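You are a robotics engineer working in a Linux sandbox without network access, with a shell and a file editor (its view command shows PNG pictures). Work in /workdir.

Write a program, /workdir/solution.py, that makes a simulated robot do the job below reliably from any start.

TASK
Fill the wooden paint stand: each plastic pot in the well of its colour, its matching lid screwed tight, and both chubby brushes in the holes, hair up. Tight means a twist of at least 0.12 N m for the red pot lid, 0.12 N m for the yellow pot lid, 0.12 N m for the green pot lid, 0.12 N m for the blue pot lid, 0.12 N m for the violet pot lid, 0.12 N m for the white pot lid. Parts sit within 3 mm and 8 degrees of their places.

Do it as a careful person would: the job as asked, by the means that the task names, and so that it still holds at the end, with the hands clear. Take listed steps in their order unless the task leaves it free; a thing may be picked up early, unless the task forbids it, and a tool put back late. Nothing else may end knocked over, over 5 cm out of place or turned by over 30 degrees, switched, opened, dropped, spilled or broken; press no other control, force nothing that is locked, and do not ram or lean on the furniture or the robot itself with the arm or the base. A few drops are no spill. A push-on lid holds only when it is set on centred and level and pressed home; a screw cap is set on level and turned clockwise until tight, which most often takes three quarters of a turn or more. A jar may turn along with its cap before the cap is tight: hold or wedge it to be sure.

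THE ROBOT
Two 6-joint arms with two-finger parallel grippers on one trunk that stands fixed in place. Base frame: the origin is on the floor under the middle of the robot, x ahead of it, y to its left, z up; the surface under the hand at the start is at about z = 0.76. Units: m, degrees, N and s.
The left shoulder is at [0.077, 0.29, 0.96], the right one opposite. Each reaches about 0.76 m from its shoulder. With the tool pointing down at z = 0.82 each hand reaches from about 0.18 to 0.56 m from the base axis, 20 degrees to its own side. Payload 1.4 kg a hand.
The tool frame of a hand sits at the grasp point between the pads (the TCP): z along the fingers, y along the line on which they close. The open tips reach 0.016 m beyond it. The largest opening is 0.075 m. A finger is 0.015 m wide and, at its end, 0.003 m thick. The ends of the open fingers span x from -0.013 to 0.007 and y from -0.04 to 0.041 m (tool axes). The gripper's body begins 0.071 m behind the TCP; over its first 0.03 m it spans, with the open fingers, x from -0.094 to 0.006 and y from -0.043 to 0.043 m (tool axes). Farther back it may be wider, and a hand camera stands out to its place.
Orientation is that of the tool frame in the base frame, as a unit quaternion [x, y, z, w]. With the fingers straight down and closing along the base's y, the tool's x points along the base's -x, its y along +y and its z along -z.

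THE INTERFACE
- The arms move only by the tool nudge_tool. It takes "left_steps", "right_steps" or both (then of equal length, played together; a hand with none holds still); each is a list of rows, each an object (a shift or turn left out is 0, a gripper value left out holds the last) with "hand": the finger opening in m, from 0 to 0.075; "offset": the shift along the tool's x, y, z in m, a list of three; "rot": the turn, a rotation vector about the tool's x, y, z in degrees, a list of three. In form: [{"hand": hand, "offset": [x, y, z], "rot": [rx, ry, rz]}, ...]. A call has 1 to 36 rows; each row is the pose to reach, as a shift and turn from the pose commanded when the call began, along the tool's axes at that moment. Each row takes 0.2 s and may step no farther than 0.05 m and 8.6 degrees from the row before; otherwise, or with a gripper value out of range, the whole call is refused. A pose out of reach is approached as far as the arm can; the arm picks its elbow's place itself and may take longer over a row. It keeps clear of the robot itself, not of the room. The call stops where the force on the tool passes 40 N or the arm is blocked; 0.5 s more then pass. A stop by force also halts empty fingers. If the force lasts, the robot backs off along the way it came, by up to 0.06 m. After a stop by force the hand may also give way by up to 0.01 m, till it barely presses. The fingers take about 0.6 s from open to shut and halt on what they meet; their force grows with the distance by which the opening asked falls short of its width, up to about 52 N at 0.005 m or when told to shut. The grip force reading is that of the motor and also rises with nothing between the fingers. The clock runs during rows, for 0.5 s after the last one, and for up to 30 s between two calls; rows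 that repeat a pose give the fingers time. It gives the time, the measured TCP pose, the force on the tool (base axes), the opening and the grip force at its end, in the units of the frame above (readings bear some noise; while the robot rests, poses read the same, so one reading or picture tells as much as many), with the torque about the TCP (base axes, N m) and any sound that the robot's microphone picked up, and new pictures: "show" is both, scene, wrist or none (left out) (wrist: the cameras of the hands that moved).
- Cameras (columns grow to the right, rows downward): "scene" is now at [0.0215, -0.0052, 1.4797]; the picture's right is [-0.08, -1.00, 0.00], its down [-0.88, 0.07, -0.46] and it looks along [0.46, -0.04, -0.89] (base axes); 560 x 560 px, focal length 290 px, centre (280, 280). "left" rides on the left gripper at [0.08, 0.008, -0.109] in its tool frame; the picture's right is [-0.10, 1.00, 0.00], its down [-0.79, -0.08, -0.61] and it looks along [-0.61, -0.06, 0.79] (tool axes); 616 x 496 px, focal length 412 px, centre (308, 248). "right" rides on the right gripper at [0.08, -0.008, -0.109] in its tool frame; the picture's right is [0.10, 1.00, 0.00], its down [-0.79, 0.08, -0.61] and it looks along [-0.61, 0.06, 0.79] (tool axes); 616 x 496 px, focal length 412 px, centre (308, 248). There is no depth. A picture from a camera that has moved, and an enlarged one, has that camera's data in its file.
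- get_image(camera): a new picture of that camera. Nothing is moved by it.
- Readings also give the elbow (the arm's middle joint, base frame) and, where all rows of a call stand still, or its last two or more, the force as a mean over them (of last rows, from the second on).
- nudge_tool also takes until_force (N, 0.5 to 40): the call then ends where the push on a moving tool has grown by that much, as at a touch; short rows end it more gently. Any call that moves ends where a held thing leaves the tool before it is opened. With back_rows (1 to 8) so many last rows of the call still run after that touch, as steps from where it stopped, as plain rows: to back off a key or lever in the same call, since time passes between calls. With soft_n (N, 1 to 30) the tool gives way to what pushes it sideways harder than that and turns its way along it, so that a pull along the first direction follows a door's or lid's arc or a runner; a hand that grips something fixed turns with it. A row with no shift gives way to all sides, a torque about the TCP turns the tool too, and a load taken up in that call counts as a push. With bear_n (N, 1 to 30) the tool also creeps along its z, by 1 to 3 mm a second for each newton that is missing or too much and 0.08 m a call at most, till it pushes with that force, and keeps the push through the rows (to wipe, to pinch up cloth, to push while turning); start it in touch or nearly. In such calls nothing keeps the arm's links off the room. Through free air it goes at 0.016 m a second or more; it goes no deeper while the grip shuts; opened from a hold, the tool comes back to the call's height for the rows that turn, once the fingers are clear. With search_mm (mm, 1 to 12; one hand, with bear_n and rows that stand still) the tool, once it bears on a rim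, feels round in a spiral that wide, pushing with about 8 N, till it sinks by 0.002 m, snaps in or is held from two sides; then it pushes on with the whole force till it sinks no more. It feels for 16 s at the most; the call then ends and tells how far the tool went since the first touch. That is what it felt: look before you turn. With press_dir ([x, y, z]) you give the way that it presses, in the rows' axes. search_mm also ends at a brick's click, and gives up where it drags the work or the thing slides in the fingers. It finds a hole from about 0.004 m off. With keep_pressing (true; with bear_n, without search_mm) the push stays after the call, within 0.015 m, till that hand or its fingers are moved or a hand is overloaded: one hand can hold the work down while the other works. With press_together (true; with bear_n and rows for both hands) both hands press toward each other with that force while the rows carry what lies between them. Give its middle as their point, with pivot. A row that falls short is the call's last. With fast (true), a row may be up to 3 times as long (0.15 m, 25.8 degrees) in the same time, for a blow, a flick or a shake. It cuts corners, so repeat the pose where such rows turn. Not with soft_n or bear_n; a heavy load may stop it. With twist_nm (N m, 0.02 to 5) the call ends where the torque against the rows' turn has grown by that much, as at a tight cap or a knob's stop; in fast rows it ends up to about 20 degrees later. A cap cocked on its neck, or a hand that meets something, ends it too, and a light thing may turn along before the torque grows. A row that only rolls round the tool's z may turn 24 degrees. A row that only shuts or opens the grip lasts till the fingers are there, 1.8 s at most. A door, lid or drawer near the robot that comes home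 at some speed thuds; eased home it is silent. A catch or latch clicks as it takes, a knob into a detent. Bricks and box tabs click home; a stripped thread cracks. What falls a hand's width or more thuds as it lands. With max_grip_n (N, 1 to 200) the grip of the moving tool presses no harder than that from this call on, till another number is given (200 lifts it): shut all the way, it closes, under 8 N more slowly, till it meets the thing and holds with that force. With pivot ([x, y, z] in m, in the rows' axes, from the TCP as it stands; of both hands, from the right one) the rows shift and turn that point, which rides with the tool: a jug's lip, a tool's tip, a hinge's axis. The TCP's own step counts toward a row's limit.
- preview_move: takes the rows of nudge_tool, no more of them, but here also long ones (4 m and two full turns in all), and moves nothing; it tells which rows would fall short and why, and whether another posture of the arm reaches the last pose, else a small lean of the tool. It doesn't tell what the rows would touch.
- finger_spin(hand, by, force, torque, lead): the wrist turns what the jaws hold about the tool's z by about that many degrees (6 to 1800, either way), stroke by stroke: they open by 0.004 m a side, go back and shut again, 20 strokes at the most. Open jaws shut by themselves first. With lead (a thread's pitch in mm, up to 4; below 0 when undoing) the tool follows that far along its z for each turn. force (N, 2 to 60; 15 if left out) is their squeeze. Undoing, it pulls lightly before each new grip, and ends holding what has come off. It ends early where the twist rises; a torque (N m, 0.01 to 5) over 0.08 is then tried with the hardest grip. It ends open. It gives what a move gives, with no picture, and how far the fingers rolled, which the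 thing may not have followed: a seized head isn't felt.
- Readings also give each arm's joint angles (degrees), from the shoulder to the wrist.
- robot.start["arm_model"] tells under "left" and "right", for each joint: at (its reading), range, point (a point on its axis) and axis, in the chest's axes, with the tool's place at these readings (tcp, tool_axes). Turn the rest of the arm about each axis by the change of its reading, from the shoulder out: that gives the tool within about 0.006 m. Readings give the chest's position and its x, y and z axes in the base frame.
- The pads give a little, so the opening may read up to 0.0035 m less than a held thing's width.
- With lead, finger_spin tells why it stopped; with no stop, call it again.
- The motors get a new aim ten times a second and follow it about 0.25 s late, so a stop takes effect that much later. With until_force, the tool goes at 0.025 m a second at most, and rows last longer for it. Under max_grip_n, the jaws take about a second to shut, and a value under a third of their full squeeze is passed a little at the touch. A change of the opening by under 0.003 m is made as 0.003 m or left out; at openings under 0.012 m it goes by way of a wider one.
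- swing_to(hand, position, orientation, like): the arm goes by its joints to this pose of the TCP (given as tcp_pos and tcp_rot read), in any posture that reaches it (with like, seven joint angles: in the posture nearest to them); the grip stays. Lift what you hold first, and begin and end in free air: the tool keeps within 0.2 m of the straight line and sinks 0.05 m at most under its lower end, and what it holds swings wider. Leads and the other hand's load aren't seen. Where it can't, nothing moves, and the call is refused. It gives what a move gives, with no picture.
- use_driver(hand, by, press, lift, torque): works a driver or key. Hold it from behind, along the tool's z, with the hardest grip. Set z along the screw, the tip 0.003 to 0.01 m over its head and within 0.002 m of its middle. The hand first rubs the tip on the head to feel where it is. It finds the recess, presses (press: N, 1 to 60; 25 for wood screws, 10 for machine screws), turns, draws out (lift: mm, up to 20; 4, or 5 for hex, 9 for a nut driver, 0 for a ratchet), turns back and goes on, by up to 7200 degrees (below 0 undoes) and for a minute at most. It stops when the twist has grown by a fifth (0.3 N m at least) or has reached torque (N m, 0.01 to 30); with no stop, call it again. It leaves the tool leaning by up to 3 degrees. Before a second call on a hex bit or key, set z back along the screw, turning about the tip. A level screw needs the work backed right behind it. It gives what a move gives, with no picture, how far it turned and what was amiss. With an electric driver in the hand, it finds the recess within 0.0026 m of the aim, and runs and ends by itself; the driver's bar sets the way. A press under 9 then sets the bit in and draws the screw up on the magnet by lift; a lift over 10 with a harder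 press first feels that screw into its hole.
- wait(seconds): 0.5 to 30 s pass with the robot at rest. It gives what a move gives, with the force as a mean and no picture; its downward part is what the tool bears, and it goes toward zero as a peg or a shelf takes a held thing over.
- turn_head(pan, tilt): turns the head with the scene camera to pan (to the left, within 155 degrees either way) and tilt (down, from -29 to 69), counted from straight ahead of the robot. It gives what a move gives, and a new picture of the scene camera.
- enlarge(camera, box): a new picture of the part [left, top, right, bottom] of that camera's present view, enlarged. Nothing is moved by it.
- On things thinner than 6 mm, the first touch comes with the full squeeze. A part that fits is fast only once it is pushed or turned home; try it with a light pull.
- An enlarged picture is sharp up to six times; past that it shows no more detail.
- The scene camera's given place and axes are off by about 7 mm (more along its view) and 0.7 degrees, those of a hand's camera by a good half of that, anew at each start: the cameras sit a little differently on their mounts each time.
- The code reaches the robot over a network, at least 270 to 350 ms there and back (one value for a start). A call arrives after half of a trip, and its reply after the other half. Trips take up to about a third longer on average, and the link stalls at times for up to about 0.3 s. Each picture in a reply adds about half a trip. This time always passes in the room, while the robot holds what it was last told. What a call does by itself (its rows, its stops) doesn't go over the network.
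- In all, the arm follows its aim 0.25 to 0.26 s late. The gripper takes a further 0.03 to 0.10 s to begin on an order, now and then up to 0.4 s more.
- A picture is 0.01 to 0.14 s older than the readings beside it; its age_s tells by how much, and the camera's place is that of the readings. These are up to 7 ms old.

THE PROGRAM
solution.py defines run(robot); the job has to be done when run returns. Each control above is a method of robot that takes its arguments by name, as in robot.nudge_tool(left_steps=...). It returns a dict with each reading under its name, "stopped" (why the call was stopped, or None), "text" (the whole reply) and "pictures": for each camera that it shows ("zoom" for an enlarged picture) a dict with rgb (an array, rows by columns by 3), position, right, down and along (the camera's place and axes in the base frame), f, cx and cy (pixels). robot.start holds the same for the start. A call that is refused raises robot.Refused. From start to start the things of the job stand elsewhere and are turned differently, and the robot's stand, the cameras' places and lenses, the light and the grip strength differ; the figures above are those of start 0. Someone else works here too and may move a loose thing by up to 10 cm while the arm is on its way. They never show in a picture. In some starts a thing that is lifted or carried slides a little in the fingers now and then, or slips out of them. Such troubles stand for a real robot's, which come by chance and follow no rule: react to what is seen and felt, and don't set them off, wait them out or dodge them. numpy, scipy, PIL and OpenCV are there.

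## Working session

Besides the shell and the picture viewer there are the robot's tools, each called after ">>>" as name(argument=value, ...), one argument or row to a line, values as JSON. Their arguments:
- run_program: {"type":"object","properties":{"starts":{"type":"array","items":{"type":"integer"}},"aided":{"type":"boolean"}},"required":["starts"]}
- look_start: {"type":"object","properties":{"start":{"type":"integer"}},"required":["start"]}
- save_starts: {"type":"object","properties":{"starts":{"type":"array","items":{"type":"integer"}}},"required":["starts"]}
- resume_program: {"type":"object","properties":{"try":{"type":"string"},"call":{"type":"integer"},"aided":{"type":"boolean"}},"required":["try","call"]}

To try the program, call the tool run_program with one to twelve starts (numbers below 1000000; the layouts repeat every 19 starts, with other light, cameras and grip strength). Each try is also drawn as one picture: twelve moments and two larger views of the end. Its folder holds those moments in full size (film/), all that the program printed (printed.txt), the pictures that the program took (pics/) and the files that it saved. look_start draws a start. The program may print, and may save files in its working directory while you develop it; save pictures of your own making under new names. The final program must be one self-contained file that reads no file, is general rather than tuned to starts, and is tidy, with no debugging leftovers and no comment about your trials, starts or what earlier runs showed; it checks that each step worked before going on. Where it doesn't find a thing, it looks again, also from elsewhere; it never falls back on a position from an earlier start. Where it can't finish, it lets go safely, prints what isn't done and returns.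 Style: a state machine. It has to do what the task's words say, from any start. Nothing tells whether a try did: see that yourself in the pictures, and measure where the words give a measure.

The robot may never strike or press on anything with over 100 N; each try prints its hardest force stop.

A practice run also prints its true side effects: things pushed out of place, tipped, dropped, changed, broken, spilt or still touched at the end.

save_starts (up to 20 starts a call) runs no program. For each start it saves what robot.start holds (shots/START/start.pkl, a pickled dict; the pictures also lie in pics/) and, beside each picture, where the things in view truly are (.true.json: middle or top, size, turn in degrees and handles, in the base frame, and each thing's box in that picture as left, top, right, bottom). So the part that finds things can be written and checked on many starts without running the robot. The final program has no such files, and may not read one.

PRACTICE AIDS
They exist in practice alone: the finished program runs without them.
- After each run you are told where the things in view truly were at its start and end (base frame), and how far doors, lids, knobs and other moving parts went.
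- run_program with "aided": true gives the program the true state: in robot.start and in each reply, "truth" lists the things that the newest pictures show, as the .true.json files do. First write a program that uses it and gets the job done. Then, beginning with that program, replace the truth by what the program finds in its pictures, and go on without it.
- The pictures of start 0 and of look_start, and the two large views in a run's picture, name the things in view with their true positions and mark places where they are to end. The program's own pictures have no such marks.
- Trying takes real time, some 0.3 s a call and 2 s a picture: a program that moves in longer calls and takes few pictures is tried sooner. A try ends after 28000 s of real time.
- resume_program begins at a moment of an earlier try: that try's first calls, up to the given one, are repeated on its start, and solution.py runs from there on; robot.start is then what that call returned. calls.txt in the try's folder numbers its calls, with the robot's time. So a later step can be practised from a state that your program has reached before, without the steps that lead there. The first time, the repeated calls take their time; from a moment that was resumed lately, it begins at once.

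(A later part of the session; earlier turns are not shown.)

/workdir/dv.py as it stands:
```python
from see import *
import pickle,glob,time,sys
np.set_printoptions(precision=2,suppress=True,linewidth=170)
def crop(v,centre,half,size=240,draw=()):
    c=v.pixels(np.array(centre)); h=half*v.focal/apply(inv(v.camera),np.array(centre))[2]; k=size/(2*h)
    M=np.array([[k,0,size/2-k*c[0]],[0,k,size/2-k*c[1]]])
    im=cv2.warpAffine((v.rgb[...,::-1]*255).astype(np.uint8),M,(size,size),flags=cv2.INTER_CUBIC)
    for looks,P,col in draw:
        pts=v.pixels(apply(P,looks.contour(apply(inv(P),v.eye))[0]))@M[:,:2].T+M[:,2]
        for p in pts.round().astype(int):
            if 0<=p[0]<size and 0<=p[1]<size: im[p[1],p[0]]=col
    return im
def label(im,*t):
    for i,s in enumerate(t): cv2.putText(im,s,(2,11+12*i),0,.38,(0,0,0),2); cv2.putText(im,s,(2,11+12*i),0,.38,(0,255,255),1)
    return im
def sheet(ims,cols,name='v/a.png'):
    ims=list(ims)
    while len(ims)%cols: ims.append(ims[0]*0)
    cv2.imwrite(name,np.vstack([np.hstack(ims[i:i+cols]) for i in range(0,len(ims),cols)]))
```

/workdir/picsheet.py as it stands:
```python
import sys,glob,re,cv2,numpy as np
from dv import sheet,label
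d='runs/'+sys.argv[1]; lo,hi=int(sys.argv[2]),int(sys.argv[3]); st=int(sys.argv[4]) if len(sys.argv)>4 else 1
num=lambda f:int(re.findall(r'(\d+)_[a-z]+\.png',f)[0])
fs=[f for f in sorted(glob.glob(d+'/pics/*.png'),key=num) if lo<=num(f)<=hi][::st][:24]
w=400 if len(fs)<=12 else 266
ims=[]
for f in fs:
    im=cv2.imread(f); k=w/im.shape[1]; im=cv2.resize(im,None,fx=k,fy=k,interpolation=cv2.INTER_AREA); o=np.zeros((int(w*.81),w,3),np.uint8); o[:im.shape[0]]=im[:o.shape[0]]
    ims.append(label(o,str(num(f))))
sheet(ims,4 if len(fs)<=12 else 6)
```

View /workdir/runs/063_start2019/film.png

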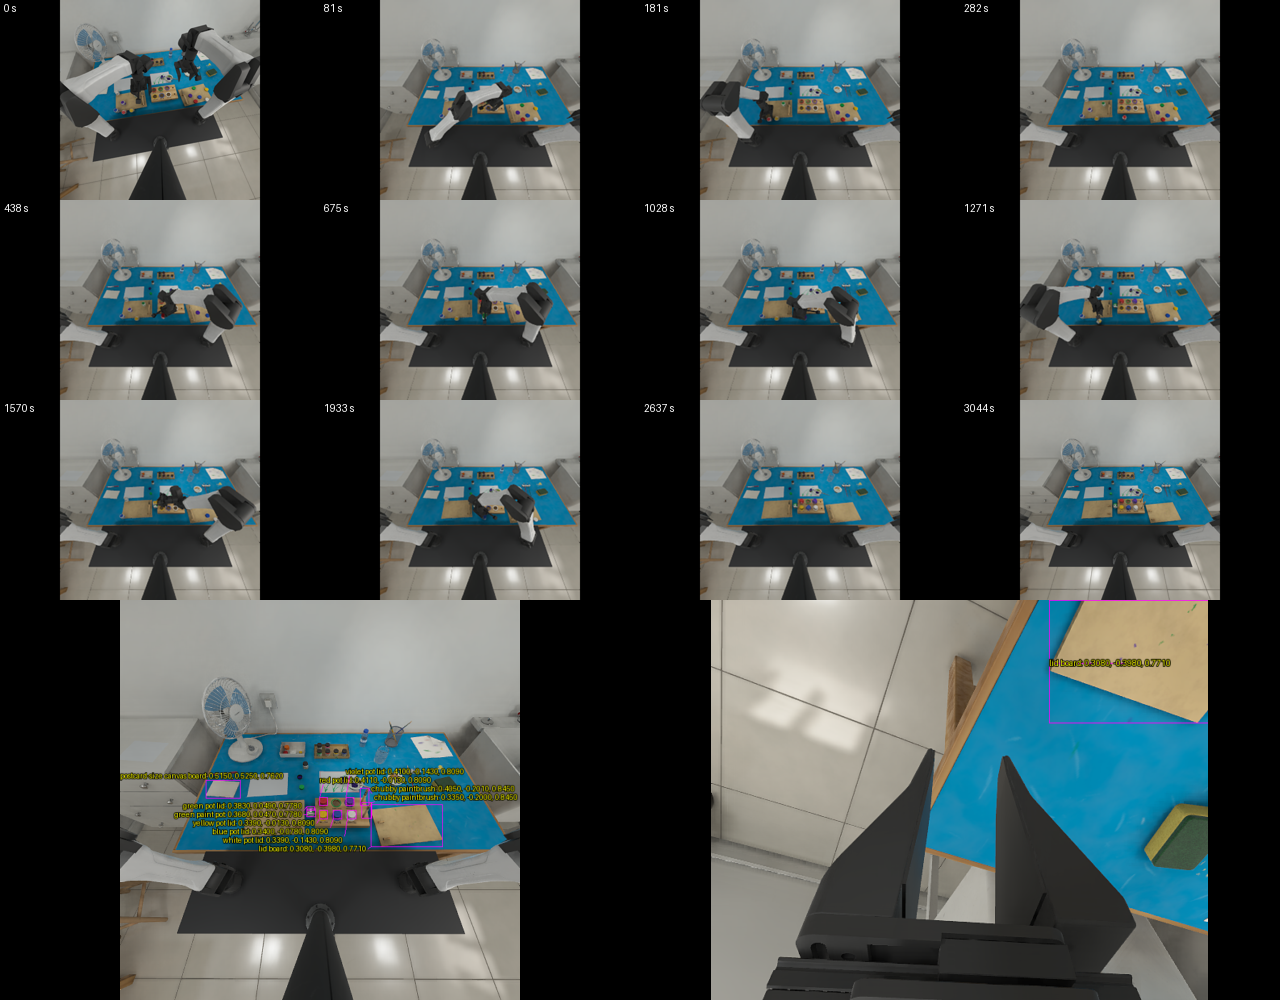

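```bash
cd /workdir; ls runs/063_start2019/pics | grep png | sort -n | tr '\n' ' '
```

```text
000_left.png 000_right.png 000_scene.png 007_scene.png 008_zoom.png 009_zoom.png 010_zoom.png 011_zoom.png 016_left.png 020_left.png 024_left.png 028_left.png 032_left.png 036_left.png 044_right.png 048_right.png 052_right.png 056_right.png 061_right.png 065_right.png 074_zoom.png 078_zoom.png 089_zoom.png 094_zoom.png 099_zoom.png 113_zoom.png 118_zoom.png 129_zoom.png 132_zoom.png 147_zoom.png 151_zoom.png 161_zoom.png 165_zoom.png 167_zoom.png 191_zoom.png 233_zoom.png 236_zoom.png 245_zoom.png 248_zoom.png 293_zoom.png 298_zoom.png 300_right.png 316_zoom.png 317_zoom.png 318_zoom.png 319_zoom.png 323_zoom.png 326_zoom.png 337_zoom.png 341_zoom.png 354_zoom.png 357_zoom.png 367_zoom.png 371_zoom.png 373_zoom.png 390_zoom.png 442_zoom.png 444_zoom.png 451_zoom.png 452_zoom.png 453_zoom.png 454_zoom.png 455_zoom.png 456_zoom.png 457_zoom.png 458_zoom.png 459_zoom.png 464_zoom.png 467_zoom.png 477_zoom.png 480_zoom.png 494_zoom.png 497_zoom.png 507_zoom.png 510_zoom.png 512_zoom.png 530_zoom.png 580_zoom.png 582_zoom.png 589_zoom.png 592_zoom.png 618_zoom.png 622_zoom.png 624_right.png 639_zoom.png 640_zoom.png 641_zoom.png 642_zoom.png 646_zoom.png 649_zoom.png 659_zoom.png 663_zoom.png 672_zoom.png 673_zoom.png 674_zoom.png 678_zoom.png 681_zoom.png 691_zoom.png 699_zoom.png 702_zoom.png 714_zoom.png 718_zoom.png 728_zoom.png 731_zoom.png 742_zoom.png 746_zoom.png 748_zoom.png 764_zoom.png 813_zoom.png 815_zoom.png 823_zoom.png 826_zoom.png 863_zoom.png 868_zoom.png 870_right.png 887_zoom.png 888_zoom.png 889_zoom.png 890_zoom.png 895_zoom.png 898_zoom.png 907_zoom.png 911_zoom.png 925_zoom.png 928_zoom.png 938_zoom.png 942_zoom.png 944_zoom.png 971_zoom.png 1020_zoom.png 1022_zoom.png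 1029_zoom.png 1032_zoom.png 1063_zoom.png 1069_zoom.png 1070_zoom.png 1071_zoom.png 1072_zoom.png 1074_zoom.png 1075_zoom.png 1076_zoom.png 1077_zoom.png 1078_zoom.png 1079_zoom.png 1080_zoom.png 1084_left.png 1088_zoom.png 1091_zoom.png 1101_zoom.png 1108_zoom.png 1111_zoom.png 1124_zoom.png 1129_zoom.png 1131_right.png 1145_zoom.png 1146_zoom.png 1147_zoom.png 1148_zoom.png 1152_zoom.png 1157_zoom.png 1161_zoom.png 1166_zoom.png 1169_zoom.png 1179_zoom.png 1183_zoom.png 1196_zoom.png 1199_zoom.png 1209_zoom.png 1213_zoom.png 1215_zoom.png 1231_zoom.png 1280_zoom.png 1282_zoom.png 1289_zoom.png 1292_zoom.png 1316_zoom.png 1320_zoom.png 1322_right.png 1337_zoom.png 1338_zoom.png 1339_zoom.png 1340_zoom.png 1341_zoom.png 1342_zoom.png 1343_zoom.png 1344_zoom.png 1345_zoom.png 1346_zoom.png 1347_zoom.png 1348_zoom.png 1352_left.png 1355_left.png 1358_left.png 1361_left.png 1367_right.png 1370_right.png 1373_right.png 1376_right.png 1378_zoom.png 1379_zoom.png 1380_zoom.png 1386_zoom.png 1390_zoom.png 1406_zoom.png 1409_zoom.png 1426_zoom.png 1429_zoom.png 1436_zoom.png 1440_zoom.png 1443_zoom.png 1444_zoom.png 1446_zoom.png 1450_zoom.png 1453_zoom.png 1468_zoom.png 1472_zoom.png 1491_zoom.png 1495_zoom.png 1504_zoom.png 1508_zoom.png 1512_zoom.png 1513_zoom.png 1514_zoom.png 1515_zoom.png 1516_zoom.png 1517_zoom.png 1518_zoom.png 1519_zoom.png 1520_zoom.png 1521_zoom.png 1522_zoom.png 1523_zoom.png 1524_zoom.png 1525_zoom.png 1526_zoom.png 1527_zoom.png 1528_zoom.png 1532_left.png 1535_left.png 1538_left.png 1541_left.png 1547_right.png 1550_right.png 1553_right.png 1556_right.png 1558_zoom.png 1559_zoom.png 1560_zoom.png 1561_zoom.png 1562_zoom.png 1563_zoom.png 
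```

```bash
cd /workdir && python3 picsheet.py 063_start2019 442 459 && cp v/a.png v/b.png && python3 picsheet.py 063_start2019 1512 1563
```

```text
(no output)
```

View /workdir/v/b.png

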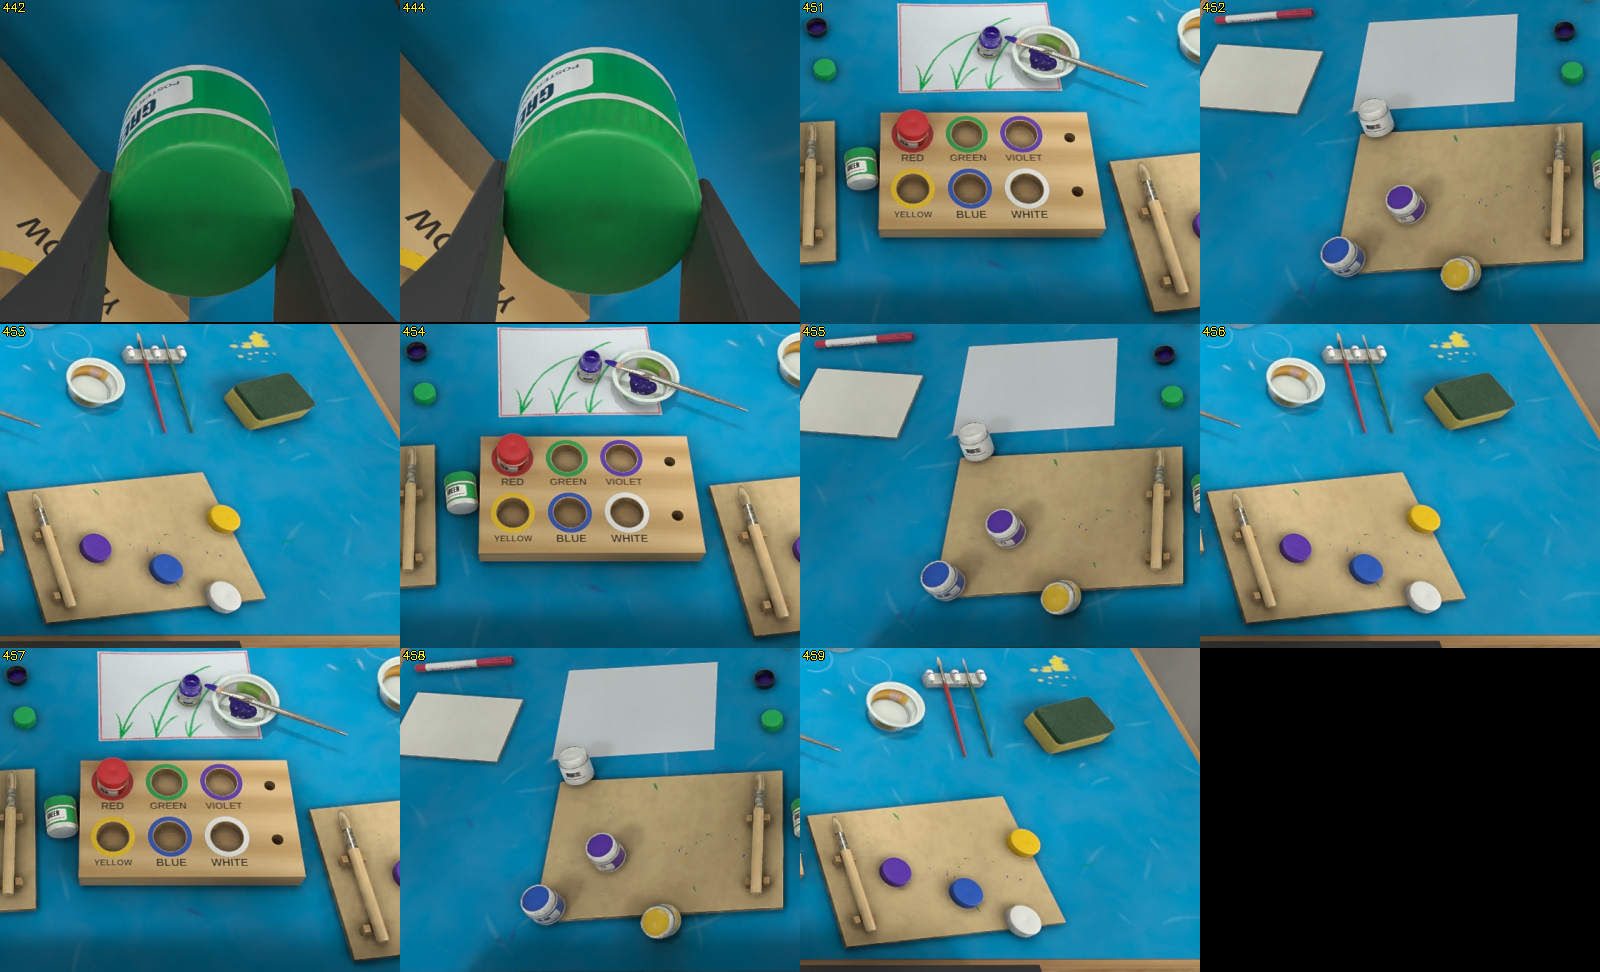

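View /workdir/v/a.png

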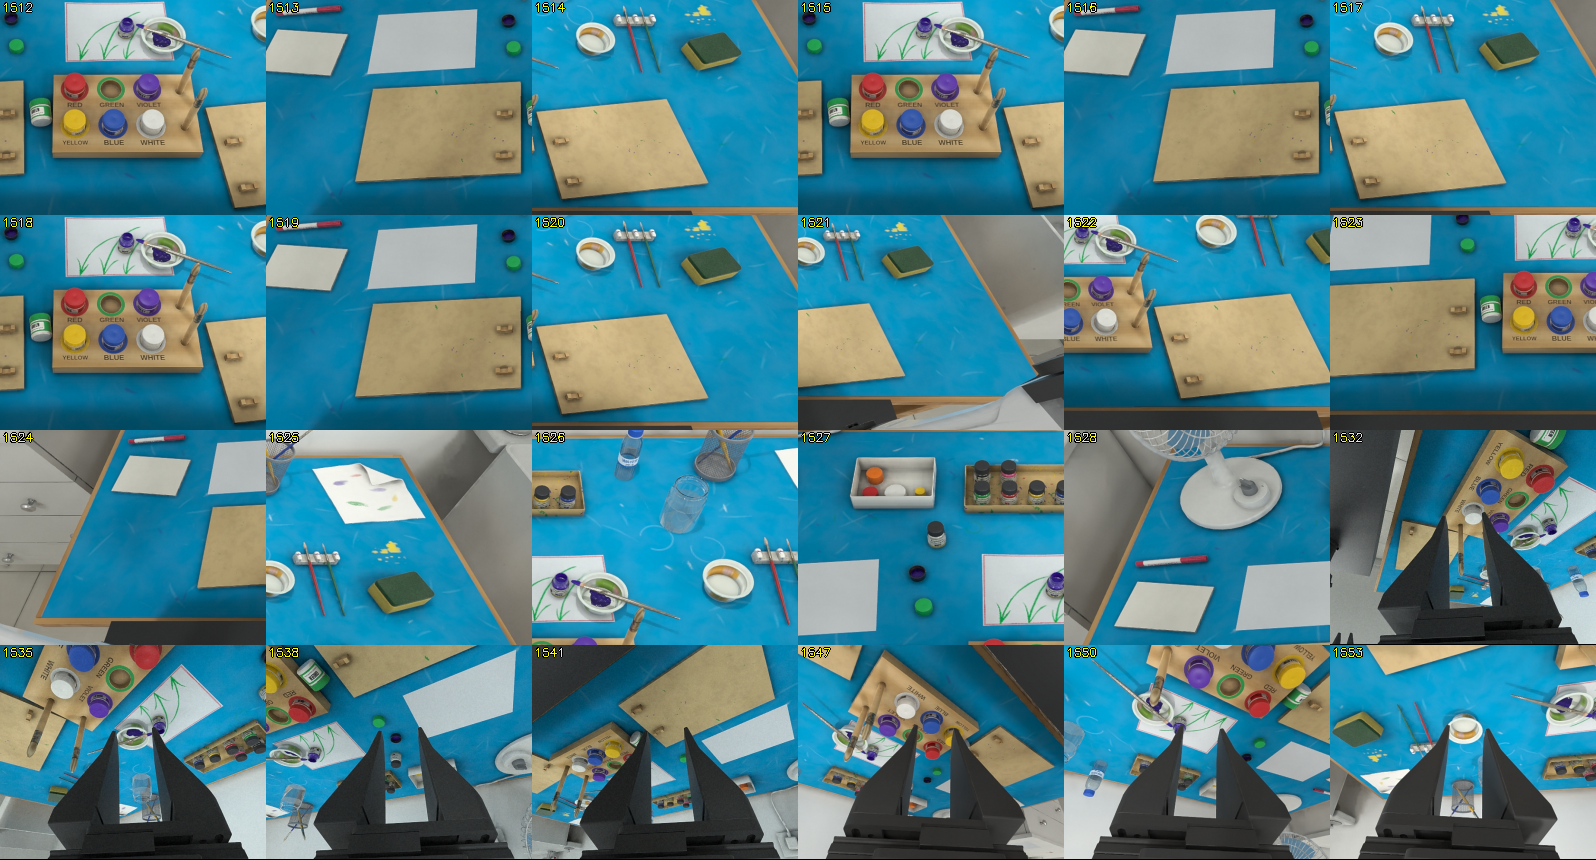

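```bash
cd /workdir && sed -n 1,74p plan.py; sed -n 141,192p plan.py
```

```text
from geo import *

# ---------------------------------------------------------------- the things, in the frame that the stand sets

TABLE, BOARD, ON_RESTS, STAND_TOP = 0.76, 0.768, 0.784, 0.788
STAND_HALF = np.array([0.075, 0.125])
WELLS = {'red': (0.045, 0.087), 'green': (0.045, 0.022), 'violet': (0.045, -0.043),
         'yellow': (-0.026, 0.087), 'blue': (-0.026, 0.022), 'white': (-0.026, -0.043)}
HOLES = [(0.04, -0.1), (-0.03, -0.1)]
WELL_DEPTH, HOLE_DEPTH = 0.013, 0.022

# Radius and ends along the axis, which points to the mouth, the lid's top or the hair. A jar is a pot with its lid.
SIZES = {'pot': (0.018, -0.019, 0.019), 'lid': (0.0185, -0.006, 0.006),
         'jar': (0.0185, -0.019, 0.021), 'brush': (0.006, -0.078, 0.078)}
FERRULE, HAIR, HAIR_WIDTH = 0.041, 0.056, 0.0095


class Thing:
    def __init__(self, kind, colour, place):
        self.kind, self.colour, self.pose = kind, colour, place

    def __str__(self):
        return f'{self.colour} {self.kind}'

    @property
    def radius(self):
        return SIZES[self.kind][0]

    @property
    def opening(self):
        """How wide the fingers open for it."""
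        return 2 * self.radius + 0.016

    @property
    def mark(self):
        """The point by which it is spotted."""
        return apply(self.pose, FERRULE * Z * (self.kind == 'brush'))

    def outline(self):
        """Points on its surface, in its own frame."""
        radius, low, high = SIZES[self.kind]
        return np.vstack([circle(radius, z, 8) for z in np.linspace(low, high, int((high - low) / 0.015) + 2)])

    def spots(self):
        """A few points all over it, that a view of it should show."""
        spine = np.linspace(*SIZES[self.kind][1:], 8)[1:-1, None] * Z
        return apply(self.pose, spine) + self.radius * directions([0, 90, 180], 90)

    def bottom(self):
        return apply(self.pose, self.outline())[:, 2].min()

    def distance(self, points):
        radius, low, high = SIZES[self.kind]
        p = apply(inv(self.pose), points)
        return np.maximum(norm(p[..., :2]) - radius, np.abs(p[..., 2] - (low + high) / 2) - (high - low) / 2)

    def overlaps(self, other):
        return any(a.distance(apply(b.pose, 0.6 * b.outline())).min() < 0 for a, b in ((self, other), (other, self)))


class Solid:
    """A convex obstacle given by its corners."""

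    def __init__(self, corners):
        self.corners = corners
        self.planes = np.unique(ConvexHull(corners).equations.round(6), axis=0)

    def distance(self, points):
        return (points @ self.planes[:, :3].T + self.planes[:, 3]).max(-1)


TRUNK = Solid(box((-0.2, -0.45, 0.7), (0.168, 0.45, 0.89)))


# ---------------------------------------------------------------- grasps

APPROACH, HOVER = 0.06, 0.045
CAMERA_FROM_TOOL = np.array([0.08, 0, -0.109])
SPINS = spin(np.arange(0, 360, 10.0))


def make_grasps(kind, places):
    """Tool poses in a thing's frame, up to a spin about its axis, and their merits.

    They lean every way from the axis, at places given as (height on the axis, distance ahead of the TCP, merit).
    Round things are best taken along their axis, a brush so that the hand's camera does not see it end on.
    """
    tools, merits = [], []
    palm = [Solid(part) for part in hand_parts(0)[4:]]
    outline = Thing(kind, None, None).outline()
    for lean, (height, ahead, merit) in product(np.arange(-180, 180, 7.5), places):
        tool = pose(DOWN, height * Z) @ spin(lean, Y) @ shift(-ahead * Z)
        if min(part.distance(apply(inv(tool), outline)).min() for part in palm) > 0.008:
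            tools.append(tool)
            end_on = ramp(abs(unit(apply(tool, CAMERA_FROM_TOOL - APPROACH * Z))[2]), 0.85, 0.95)
            merits.append(merit - (0.6 * end_on if kind == 'brush' else 0.3 * abs(np.sin(np.radians(lean)))))
    return np.array(tools), np.array(merits)


GRASPS = {
    'pot': make_grasps('pot', [(-0.008, 0.008, -0.1), (-0.002, 0.008, 0)]),
    'lid': make_grasps('lid', [(h, 0.01, -30 * abs(h - 0.002)) for h in (-0.002, 0, 0.002, 0.004)]),
    'jar': make_grasps('jar', [(-0.008, 0.008, -0.1), (0.015, 0.009, 0)]),
    'brush': make_grasps('brush', [(h, a, -20 * abs(a - 0.006) - 5 * abs(h))
                                   for h, a in [*product((-0.04, -0.02, 0, 0.042), (0.006, 0.012)), (-0.064, 0.012)]]),
}


def rate(model, tools, opening, obstacles, floor):
    """Merit of working at each tool pose: room at the joints and around the hand; -inf where there is none."""
    shape, tools = tools.shape[:-2], tools.reshape(-1, 4, 4)
    merits = np.full(len(tools), -np.inf)
    keep = np.flatnonzero(model.margin(tools) > 2)
    back = tools[keep] @ shift(-APPROACH * Z)
    margin = np.min([model.margin(T) for T in (tools[keep], back, shift(HOVER * Z) @ tools[keep])], 0)
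    keep, back, margin = keep[margin > 2], back[margin > 2], margin[margin > 2]
    outline = hand_outline(opening)
    gap = clearance(tools[keep], outline, [], floor)
    keep, back, margin = keep[gap > 0], back[gap > 0], margin[gap > 0]
    tips = outline[:, 2] > 0.008
    gap = np.min([clearance(T, outline[~tips], obstacles, floor) for T in (tools[keep], back)], 0)
    tip_gap = clearance(tools[keep], outline[tips], obstacles, floor - 0.002)
    merit = ramp(margin, 0, 12) + ramp(gap, 0, 0.008) + 0.5 * ramp(tip_gap, 0, 0.004)
    link_gap = np.min([link_clearance(model.frames(T), obstacles, floor) for T in (tools[keep], back)], 0)
    merits[keep] = np.where((gap > 0.002) & (tip_gap > 0.001) & (link_gap > 0.005), merit, -np.inf)
    return merits.reshape(shape)
```

```bash
cd /workdir && for f in runs/0[456]*/printed.txt runs/0[456]*/log.txt; do [ -f $f ] && grep -h "no hand can get\|not done\|not found" $f | sed 's/^ *//; s/#[0-9]* //' | sort | uniq -c | sed "s|^|$f |"; done | cut -c1-170 | tail -70; echo; grep -c "left the tool\|0 mm open" runs/05[6-9]*/log.txt runs/06[01]*/log.txt runs/06[23]*/printed.txt | grep -v ":0"
```

```text
runs/049_start103/printed.txt       3 trouble: no hand can get at the chubby brush
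runs/049_start104/printed.txt       4 trouble: no hand can get at the chubby brush
runs/049_start110/printed.txt       1 trouble: no hand can get at the violet lid
runs/049_start111/printed.txt       2 trouble: not found: violet pot
runs/059_start152/printed.txt       5 trouble: no hand can get at the white pot
runs/059_start156/printed.txt       5 trouble: no hand can get at the chubby brush
runs/060_start162/printed.txt       1 trouble: not found: red pot
runs/060_start171/printed.txt       1 trouble: no hand can get at the yellow pot
runs/060_start171/printed.txt       1 trouble: not found: yellow pot
runs/063_start2019/printed.txt       1 not done: green
runs/063_start2019/printed.txt       5 trouble: no hand can get at the green jar
runs/063_start2019/printed.txt       2 trouble: not found: green lid
runs/041_start6/log.txt       1 not done: blue
runs/041_start6/log.txt       2 not done: chubby brush
runs/041_start6/log.txt       1 not done: green
runs/041_start6/log.txt       1 not done: violet
runs/041_start6/log.txt       1 not done: white
runs/041_start6/log.txt       1 not done: yellow
runs/043_start6/log.txt       1 not done: blue
runs/043_start6/log.txt       2 not done: chubby brush
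runs/043_start6/log.txt       1 not done: green
runs/043_start6/log.txt       1 not done: violet
runs/043_start6/log.txt       1 not done: white
runs/043_start6/log.txt       1 not done: yellow
runs/044_start6/log.txt       1 not done: blue
runs/044_start6/log.txt       2 not done: chubby brush
runs/044_start6/log.txt       1 not done: green
runs/044_start6/log.txt       1 not done: violet
runs/044_start6/log.txt       1 not done: white
runs/044_start6/log.txt       1 not done: yellow
runs/047_start1/log.txt       1 not done: blue
runs/047_start1/log.txt       2 not done: chubby brush
runs/047_start1/log.txt       1 not done: red
runs/047_start1/log.txt       1 not done: violet
runs/047_start1/log.txt       1 not done: yellow
runs/048_start8/log.txt       1 not done: white
runs/048_start8/log.txt       4 trouble: no hand can get at the white lid
runs/049_start101/log.txt       1 not done: chubby brush
runs/049_start101/log.txt       6 trouble: no hand can get at the chubby brush
runs/049_start103/log.txt       1 not done: chubby brush
runs/049_start103/log.txt       3 trouble: no hand can get at the chubby brush
runs/049_start104/log.txt       1 not done: chubby brush
runs/049_start104/log.txt       7 trouble: no hand can get at the chubby brush
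runs/049_start110/log.txt       1 not done: violet
runs/049_start110/log.txt       1 trouble: no hand can get at the violet lid
runs/049_start111/log.txt       1 not done: violet
runs/049_start111/log.txt       2 trouble: not found: violet pot
runs/050_start110/log.txt       1 not done: blue
runs/050_start110/log.txt       2 not done: chubby brush
runs/050_start110/log.txt       1 not done: violet
runs/050_start110/log.txt       1 not done: white
runs/050_start110/log.txt       1 not done: yellow
runs/051_start112/log.txt       2 not done: chubby brush
runs/052_start118/log.txt       1 not done: blue
runs/052_start118/log.txt       2 not done: chubby brush
runs/052_start118/log.txt       1 not done: white
runs/052_start118/log.txt       1 not done: yellow
runs/053_start133/log.txt       2 not done: chubby brush
runs/053_start133/log.txt       1 not done: white
runs/054_start133/log.txt       2 not done: chubby brush
runs/055_start133/log.txt       2 not done: chubby brush
runs/057_start137/log.txt       2 not done: chubby brush
runs/059_start152/log.txt       5 trouble: no hand can get at the white pot
runs/059_start154/log.txt       2 not done: chubby brush
runs/059_start156/log.txt       1 not done: chubby brush
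runs/059_start156/log.txt       6 trouble: no hand can get at the chubby brush
runs/060_start162/log.txt       1 trouble: not found: red pot
runs/060_start171/log.txt       1 not done: yellow
runs/060_start171/log.txt       2 trouble: no hand can get at the yellow pot
runs/060_start171/log.txt       1 trouble: not found: yellow pot

runs/056_start144/log.txt:2
runs/056_start145/log.txt:4
runs/056_start146/log.txt:2
runs/057_start137/log.txt:2
runs/059_start149/log.txt:2
runs/059_start151/log.txt:1
runs/059_start154/log.txt:2
runs/059_start156/log.txt:2
runs/060_start160/log.txt:1
runs/060_start163/log.txt:3
runs/060_start165/log.txt:2
runs/060_start170/log.txt:1
runs/060_start171/log.txt:3
runs/061_start177/log.txt:2
runs/061_start183/log.txt:1
runs/062_start2011/printed.txt:1
runs/063_start2015/printed.txt:1
runs/063_start2017/printed.txt:2
runs/063_start2019/printed.txt:3
```

```bash
cd /workdir && cat dbg.py; grep -n "def find_near" -A22 see.py; grep -n "def find_again" -A22 see.py;  grep -n "def find_on" -A25 see.py; grep -n "def along" -A10 geo.py; grep -n "def aligned" -A8 geo.py
```

```text
from job import *
# ---- development harness (never part of the final program)
import pickle,time,os,glob,traceback
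np.set_printoptions(precision=1,suppress=True,linewidth=170)
RESUME=PRE=None; FORCE=24
import builtins
LOG=[]
def print(*a):
    LOG.append(' '.join(str(x) for x in a)); open('log.txt','a').write(LOG[-1]+'\n')
class Proxy:
    def __init__(s,robot,n=0): s.r=robot; s.n=n; s.start=robot.start; s.Refused=robot.Refused; s.truth={}; s.note(robot.start)
    def note(s,r):
        for t in r.get('truth',[]) or []:
            s.truth[t['name']+(str(t['centre']) if 'chubby' in t['name'] else '')]=dict(t,n=s.n)
    def __getattr__(s,k):
        f=getattr(s.r,k)
        def call(**kw):
            s.n+=1; r=f(**kw); s.note(r); s.last=r
            odd=[l for l in r['text'].split('\n') if l.strip() and not l.startswith(('time:','left_','right_','chest','head pan','left joints allow','right joints allow'))]
            odd=[l for l in odd if not l.startswith('stops so far')]
            if odd and k not in('enlarge','get_image','turn_head'): print('  #%d SAYS'%s.n,k,' | '.join(odd)[:400])
            return r
        return call
def truth_of(P,th,kind=None):
    kind=kind or th.kind; name={'pot':'%s paint pot','jar':'%s paint pot','lid':'%s pot lid','brush':'%s paintbrush'}[kind]%th.colour
    c=[t for k,t in P.truth.items() if t['name']==name and t['n']>=P.n-1]
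    return min(c,key=lambda t:norm(np.array(t['centre'])-th.pose[:3,3])) if c else None
def cmp(J,th):
    t=truth_of(J.robot,th)
    return 'm%.2f '%JOB[1]+('' if t is None else 'err %s tilt %.0f/%d'%((th.pose[:3,3]-t['centre']-J.off)*1e3,angle(th.pose[:3,2],Z),t['tilt']))
def wrap(name,after):
    f=getattr(Job,name)
    def g(J,*a,**k):
        r=f(J,*a,**k); after(J,r,*a); return r
    g.__name__=name; setattr(Job,name,g)
def gd(arm):
    g=arm.grip; return 'grip %s lean %.0f/%.1f w %.1f'%(g[:3,3]*1e3,np.degrees(np.arctan2(g[0,2],-g[2,2])),np.degrees(g[1,2]),arm.opening*1e3)
wrap('find_resting',lambda J,r,views,th:print('  #%d rest'%J.robot.n,th,len(views),'' if r else 'WEAK',th.pose[:3,3]*1e3,cmp(J,th)))
wrap('pot_hangs_on',lambda J,r,arm:print('  #%d HANGS'%J.robot.n,r,'%.2f'%max(LASTFIT[-9:])))
LASTFIT=[0]
wrap('find_held',lambda J,r,views,h,l:print('  #%d held'%J.robot.n,h.side,h.load,len(views),'' if r else 'WEAK','moved',(inv(h.tool)@h.load.pose-h.grip)[:3,3]*1e3,'%.1f deg'%angle(h.load.pose[:3,2],h.load_pose[:3,2]),cmp(J,h.load)))
wrap('take',lambda J,r,arm,th,*a:print('  #%d take'%J.robot.n,arm.side,th,r and gd(arm)))
wrap('anchor',lambda J,r,v:print('  #%d anchor FAILED'%J.robot.n) if r is None else print('  #%d anchor'%J.robot.n,(apply(r,J.table.stand[:3,3])-J.table.stand[:3,3])*1e3,np.degrees(untwist(r)[3:])))
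wrap('insert',lambda J,r,arm,goal,d,n:print('  #%d INSERT'%J.robot.n,arm.side,arm.load,r,'h %.1f'%((GRIPZ[0]-goal[2,3])*1e3),(arm.load_pose-goal)[:3,3]*1e3,'tilt %.1f'%angle(arm.load_pose[:3,2],Z),gd(arm),'lands',PECKS.pop('n',0),'beside',n*1e3))
PECKS=Counter()

wrap('set_down',lambda J,r,arm,goal:print('  #%d down'%J.robot.n,arm.side,goal[:3,3]*1e3))
_view=Camera.view
def view(c,*a,**k):
    v=_view(c,*a,**k); v.n=c.robot.n
    VIEWS[v.n]=(v.camera.copy(),v.focal,v.centre,cv2.imencode('.png',(v.open*255).astype(np.uint8))[1],cv2.imencode('.jpg',(v.rgb[...,::-1]*255).round().clip(0,255).astype(np.uint8),[1,97,cv2.IMWRITE_JPEG_SAMPLING_FACTOR,cv2.IMWRITE_JPEG_SAMPLING_FACTOR_444])[1],[])
    return v
Camera.view=view
_fit=fit
def fit(views,looks,guess,*a,**k):
    r=_fit(views,looks,guess,*a,**k); LASTFIT.append(r[1])
    for v in views:
        if hasattr(v,'n'): VIEWS[v.n][5].append((getattr(looks,'of','stand'),r[0],r[1]))
    return r
CASES=[]
def log_case(name):
    f=globals()[name]
    def g(views,thing,*a):
        r=f(views,thing,*a); t=thing.pose is not None and truth_of(JOB[0].robot,thing)
        CASES.append((name,[v.n for v in views],[v.camera for v in views],(thing.kind,thing.colour,thing.pose),a,r,t and (np.array(t['centre'])+JOB[0].off,t['tilt']))); JOB[1]=r[1]; return r
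    globals()[name]=g
JOB=[None,0]; log_case('find_again'); log_case('find_near')
_looks_of=looks_of
def looks_of(th):
    l=_looks_of(th); l.of=(th.kind,th.colour); return l
VIEWS={}
def snapshot(J,state):
    r=J.robot
    def pid(o):
        return 'robot' if o is r else None
    with open('state_%04d_%s.pkl'%(r.n,state.__name__),'wb') as f:
        arms=[{k:v for k,v in vars(a).items() if k not in('robot','model','load','readings','other')}|{'errors':a.model.errors,'mount':a.model.nominal_mount,'load':J.table.things().index(a.load) if a.load and a.load in J.table.things() else None} for a in J.arms]
        T=J.table; th=T.things() if T else []
        pickle.dump(dict(state=state.__name__,n=r.n,arms=arms,off=J.off,readings={k:v for k,v in J.arms[0].readings.items() if k not in('pictures','truth')},
          firsts={k:c.first for k,c in J.cameras.items()},gains={k:c.gains for k,c in J.cameras.items()},widths=J.widths,head=J.head,task=J.task if not isinstance(J.task,Thing) else th.index(J.task),
          table=T and dict(bench=T.bench,stand=T.stand,things=[(t.kind,t.colour,t.pose) for t in th]),
          cal=[a.side for a in J.calibrated],done=[th.index(t) for t in J.done],covered=J.covered,tight=J.tight),f)
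def restore(robot,file):
    D=pickle.load(open(file,'rb')); P=Proxy(robot,D['n']); P.start=dict(D['readings'],pictures=D['firsts'])
    J=Job(P); T=J.table=Table(D['table']['bench']); T.stand=D['table']['stand']; th=[Thing(*t) for t in D['table']['things']]
    T.paints={c:[t for t in th if t.colour==c] for c in WELLS}; T.brushes=[t for t in th if t.kind=='brush']
    for a,d in zip(J.arms,D['arms']):
        a.model.errors,a.model.nominal_mount=d.pop('errors'),d.pop('mount'); l=d.pop('load'); vars(a).update(d); a.load=None if l is None else th[l]
    J.off,J.head,J.covered,J.tight=D['off'],D['head'],D['covered'],D['tight']; J.task=th[D['task']] if isinstance(D['task'],int) else D['task']
    [T.note(b,b.pose) for b in T.brushes if not any(a.load is b for a in J.arms)]
    J.widths=D.get('widths',{'pot':[.0345],'lid':[.0356]})
    for k,g in D.get('gains',{}).items(): J.cameras[k].gains=g
    J.calibrated={a for a in J.arms if a.side in D['cal']}; J.done={th[i]:.6 if th[i].kind=='jar' else .45 for i in D['done']}
    return J,getattr(J,D['state'])
def run(robot):
    if RESUME: J,state=restore(robot,glob.glob(RESUME)[0])
    else: J=Job(Proxy(robot)); J.off=np.zeros(3); state=J.set_up
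    JOB[0]=J
    JOB[0]=J; t0=time.time(); names=('set_up survey calibrate choose stage_pot set_lid screw_lid tighten_lid seat_jar plant_brush recover put_aside seek inspect_jar inspect_brush').split()
    for name in names:
        if not hasattr(Job,name): continue
        def make(f,name):
            def g(J):
                if name!='choose': snapshot(J,g); print('#%d %s %s t=%.0f real=%.0f'%(J.robot.n,name,J.task or '',J.arms[0].readings['time'],time.time()-t0))
                r=f(J)
                if name=='set_up':
                    t=J.robot.truth.get('paint stand'); s=J.table.stand[:3,3]
                    J.off=s-np.r_[t['centre'][:2] if t else (round((s[0]-.365)/.05)*.05+.365,round(s[1]/.05)*.05),.788]; print('  stand',s*1e3,'off',J.off*1e3)
                if name=='survey': print('  lost',[str(t) for t in J.table.things() if t.pose is None])
                if STOP and STOP(J,name): return None
                return r
            g.__name__=name; return g
        setattr(Job,name,make(getattr(Job,name),name))
    try: J.run(getattr(J,(PRE and PRE(J) or state).__name__))
    except Exception: print(traceback.format_exc())
    finally:
        pickle.dump(VIEWS,open('views.pkl','wb')); pickle.dump(CASES,open('cases.pkl','wb'))
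        print('glides',len(GL),np.percentile(GL or [0],[50,90,99,100])*1e3); print('END #%d t=%.0f real=%.0f done %d troubles %d'%(J.robot.n,J.arms[0].readings['time'],time.time()-t0,len(J.done),sum(J.troubles.values())))
        builtins.print('\n'.join([l[:110] if 'Traceback' not in l else l[-500:] for l in LOG if l.startswith(('only','trouble','Traceback','END'))][-6:]))
STOP=None

_find_home=find_home
def find_home(views,th,home):
    p,m=_find_home(views,th,home); print('  INSPECT',th,'%.2f'%m,(p-home)[:3,3]*1e3,'tilt %.1f'%angle(p[:3,2],Z)); return p,m
_wring=Job.wring
def wring(J,arm,helper):
    tw=[]; helper.check_grip=lambda th:(tw.append(helper.torque),Arm.check_grip(helper,th))[1]
    try: r=_wring(J,arm,helper)
    finally: del helper.check_grip
    print('  twists',r,len(tw),' '.join('%d'%(100*abs(t-tw[0])) for t in tw[-14:])); return r
Job.wring=wring
# fault injection: DROPS = {kind: probability per travel}, at most MAXDROPS in a run
DROPS={}; MAXDROPS=[3]; EARLY=True; DICE=[]
_travel=Arm.travel
def travel(arm,path):
    J=JOB[0]
    if not DICE: DICE.append(np.random.default_rng(int(abs(J.robot.start['left_tcp_pos'][0])*1e4+abs(J.robot.start['right_tcp_pos'][1])*1e7)))
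    low=arm.load and Thing(arm.load.kind,None,arm.load_pose).bottom()<.84 and not arm.other.load
    if path is not None and arm.load and MAXDROPS[0]>0 and (low or not EARLY) and DICE[0].random()<DROPS.get(arm.load.kind,0):
        MAXDROPS[0]-=1; k=DICE[0].integers(1,4 if EARLY else len(path)+1); arm.go(path[:k])
        print('  #%d DROP'%J.robot.n,arm.load,'at',arm.load_pose[:3,3]*1e3,'axis',arm.load_pose[:3,2])
        arm.set_opening(arm.opening+.012); arm.settle(); arm.set_opening(0); arm.command=arm.read
        J.troubles[J.task]+=0; raise Trouble('injected drop')
    return _travel(arm,path)
Arm.travel=travel
def brush_first(J,k=0):
    J.task=J.table.brushes[k]; J.survey(); return J.plant_brush

_release=Arm.release
def release(arm):
    th=arm.load; _release(arm)
    if th.kind in('brush','jar') and th.pose[0,3]>JOB[0].table.stand[0,3]-.07 and th.pose[2,3]<.86 and JOB[0].robot.truth:
        P=JOB[0].robot; P.get_image(camera=arm.side); t=truth_of(P,th)
        if t: print('  SEATED',th,'off',min([(t['centre']+JOB[0].off-h[:3,3])*1e3 for h in JOB[0].table.homes(th)],key=norm),'tilt',t['tilt'])
Arm.release=release

_nudge=Arm.nudge
def nudge(arm,rows,end):
    r=_nudge(arm,rows,end); F=np.array(arm.readings[arm.side+'_force'])
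    if norm(F)>FORCE: print('  #%d FORCE'%arm.robot.n,arm.side,F,'q',np.degrees(arm.joints),'at',arm.tool[:3,3]*1e3)
    d=untwist(inv(arm.command)@arm.read)
    if norm(d[:3])>(.04 if arm.load else .016) or norm(d[3:])>.1: print('  #%d LAG'%arm.robot.n,arm.side,'cmd',arm.command[:3,3]*1e3,'read',arm.read[:3,3]*1e3,'deg',np.degrees(d[3:]),'q',np.degrees(arm.joints))
    return r
Arm.nudge=nudge

wrap('meet',lambda J,r,g,*a:print('  #%d met at'%J.robot.n,(g.load_pose[:3,3]-J.table.bench[:3,3]*[1,0,0])*1e3,'axis',g.load_pose[:3,2]))

_glide=Arm.glide
def glide(arm,goal,stage=.01):
    errs=[]; go=arm.go
    def go2(path):
        go(path); errs.append((arm.tool-arm.model.true(arm.model.joints_read(arm.command)-arm.lag))[:3,3])
    arm.go=go2
    try: _glide(arm,goal,stage)
    finally:
        del arm.go; PECKS.update('n'); e=max(errs,key=norm,default=0*Z); GL.append(norm(e))
        if norm(e)>.008: print('  #%d GLIDE'%arm.robot.n,arm.side,'worst',e*1e3,'of',norm(np.array(errs))*1e3)
Arm.glide=glide; GL=[]

_wr=Arm.within_reach
def within_reach(arm,t):
    r=_wr(arm,t); a=angle(r[:3,2],t[:3,2])
    if a>.5: print('  LEANT %.0f margins %.1f -> %.1f'%(a,arm.model.margin(t),arm.model.margin(r)))
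    return r
Arm.within_reach=within_reach
_cg=Arm.check_grip; GRIPZ=[0]
def check_grip(arm,th):
    if arm.load: GRIPZ[0]=arm.load_pose[2,3]
    _cg(arm,th)
Arm.check_grip=check_grip
MISS={}; MAXMISS=[4]
_insert=Job.insert
def insert(J,arm,goal,d,beside):
    if DICE and MAXMISS[0]>0 and DICE[0].random()<MISS.get(arm.load.kind,0):
        MAXMISS[0]-=1; a=DICE[0].random()*6.28; beside=DICE[0].uniform(.004,.006)*np.array([np.cos(a),np.sin(a)]); print('  MISS',beside*1e3)
    return _insert(J,arm,goal,d,beside)
Job.insert=insert
489:def find_near(views, thing, guess, leeway, hand, fan=93):
490-    """The pose and merit of a thing that is held close to a pose; it may have turned between the pads by a fan of degrees."""
491-    axes, pads = hand[:3, :3], hand @ shift(0.01 * Z)
492-    gripped = apply(inv(guess), pads[:3, 3]) * Z
493-
494-    def turned(degrees):
495-        return pads @ spin(degrees, Y) @ inv(pads) @ guess
496-
497-    def odds(places):
498-        change = angle(places[..., :3, 2], guess[:3, 2])
499-        return -0.12 * ramp(change, 0, 24) - 0.05 * ramp(change, 24, 70) - 4 * norm(apply(places, gripped) - apply(guess, gripped))
500-
501-    if thing.kind == 'brush':
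502-        slides = np.array([a * axes[:, 1] + b * np.cross(axes[:, 1], guess[:3, 2]) + c * guess[:3, 2] for a, b, c in product(
503-            np.linspace(-1, 1, 5) * leeway[1], np.linspace(-0.005, 0.005, 5), np.linspace(-0.016, 0.016, 9))])
504-        places = (shift(slides)[:, None] @ turned(np.arange(-60, 61, 1.5))).reshape(-1, 4, 4)
505-        merits = np.mean([match_brush(view, places) for view in views], 0)
506-    else:
507-        thirds = turned(np.linspace(-fan, fan, 63).reshape(3, -1))
508-        matches = [match_round(views[0], looks_of(thing), third[:, :3, 3].mean(0), third[:, :3, 2], 0.01) for third in thirds]
509-        places, merits = map(np.concatenate, zip(*matches))
510-    return best_fit(views, thing, np.r_[[guess], places], np.r_[2, merits], odds, leeway, axes)
511-
479:def find_again(views, thing):
480-    """The pose and merit of a thing that should rest about where it was; a brush may lie on its rests or off them."""
481-    if thing.kind != 'brush':
482-        return find_on(views, thing, [thing.mark], thing.bottom(), thing.pose)
483-    points = [thing.mark, *seeds(views[0], thing, thing.mark - 0.035, thing.mark + 0.035)[:4]]
484-    floors = [floor for floor in (ON_RESTS - thing.radius, (BOARD + TABLE) / 2) if abs(floor - thing.bottom()) > 0.007]
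485-    found = [find_on(views, thing, points, floor, thing.pose) for floor in (thing.bottom(), *floors)]
486-    return max(found, key=lambda entry: entry[1] + 0.1 * (entry is found[0]))
487-
488-
489-def find_near(views, thing, guess, leeway, hand, fan=93):
490-    """The pose and merit of a thing that is held close to a pose; it may have turned between the pads by a fan of degrees."""
491-    axes, pads = hand[:3, :3], hand @ shift(0.01 * Z)
492-    gripped = apply(inv(guess), pads[:3, 3]) * Z
493-
494-    def turned(degrees):
495-        return pads @ spin(degrees, Y) @ inv(pads) @ guess
496-
497-    def odds(places):
498-        change = angle(places[..., :3, 2], guess[:3, 2])
499-        return -0.12 * ramp(change, 0, 24) - 0.05 * ramp(change, 24, 70) - 4 * norm(apply(places, gripped) - apply(guess, gripped))
500-
501-    if thing.kind == 'brush':
419:def find_on(views, thing, points, floor, known=None):
420-    """The pose and merit of a thing that rests on a floor near some points of the first view, or as it is known to."""
421-    view = views[0]
422-    if thing.kind == 'brush':
423-        nudges = shift(np.array([(0, y, z - FERRULE) for y in (-0.002, 0, 0.002) for z in (-0.004, 0, 0.004)]))
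424-        lying = spin(np.arange(0, 360, 2.0)[:, None]) @ spin(90.0, Y) @ nudges
425-        places = (shift(view.at_height(np.array(points), floor + thing.radius))[:, None, None] @ lying).reshape(-1, 4, 4)
426-        merits, turns = match_brush(view, places), [1.5, 1.5, 10]
427-    else:
428-        axes = directions([0, 14, 27], 14) if thing.kind == 'lid' else directions([0, 20, 90, 160, 180], 15)
429-        places, merits = match_round(view, looks_of(thing), view.at_height(points[0], floor + SIZES[thing.kind][2]), axes, 0.02)
430-        places, turns = resting(view, thing, places, floor), 9
431-
432-    def odds(places):
433-        doubt = 0.05 * ramp(askew(places), 5, 12) + 0.1 * (places[..., 2, 2] < -0.5)
434-        if known is not None:
435-            moved = (places - known)[..., :3, 3]
436-            doubt = doubt + 0.05 * ramp(angle(places[..., :3, 2], known[:3, 2]), 10, 40) + 0.05 * ramp(norm(moved), 0.004, 0.016)
437-            if thing.kind == 'brush' and len(views) > 1:
438-                doubt = doubt + 0.2 * ramp(np.abs(moved @ known[:3, 2]), 0.006, 0.012)
439-        return -doubt
440-
441-    if known is not None:
442-        places, merits = np.r_[[known], places], np.r_[2, merits]
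443-    return best_fit(views, thing, places, merits, odds, spread([0.005, 0.005, 0.002 * len(views) ** 2], turns), count=5)
444-
84:def along(axis, position):
85-    """A pose at a position whose z is the given axis."""
86-    axis = unit(np.asarray(axis, float))
87-    y = unit(np.cross(axis, np.where(np.abs(axis[..., :1]) < 0.9, X, Y)))
88-    return pose(np.stack([np.cross(y, axis), y, axis], -1), position)
89-
90-
91-def aligned(T, goal):
92-    """The goal, spun about its z so as to differ least from T."""
93-    R = goal[:3, :3].T @ T[:3, :3]
94-    return goal @ spin(np.degrees(np.arctan2(R[1, 0] - R[0, 1], R[0, 0] + R[1, 1])))
91:def aligned(T, goal):
92-    """The goal, spun about its z so as to differ least from T."""
93-    R = goal[:3, :3].T @ T[:3, :3]
94-    return goal @ spin(np.degrees(np.arctan2(R[1, 0] - R[0, 1], R[0, 0] + R[1, 1])))
95-
96-
97-def line(A, B, step):
98-    """Poses on the straight way from A to B, at most a step apart."""
99-    way = untwist(inv(A) @ B)
```

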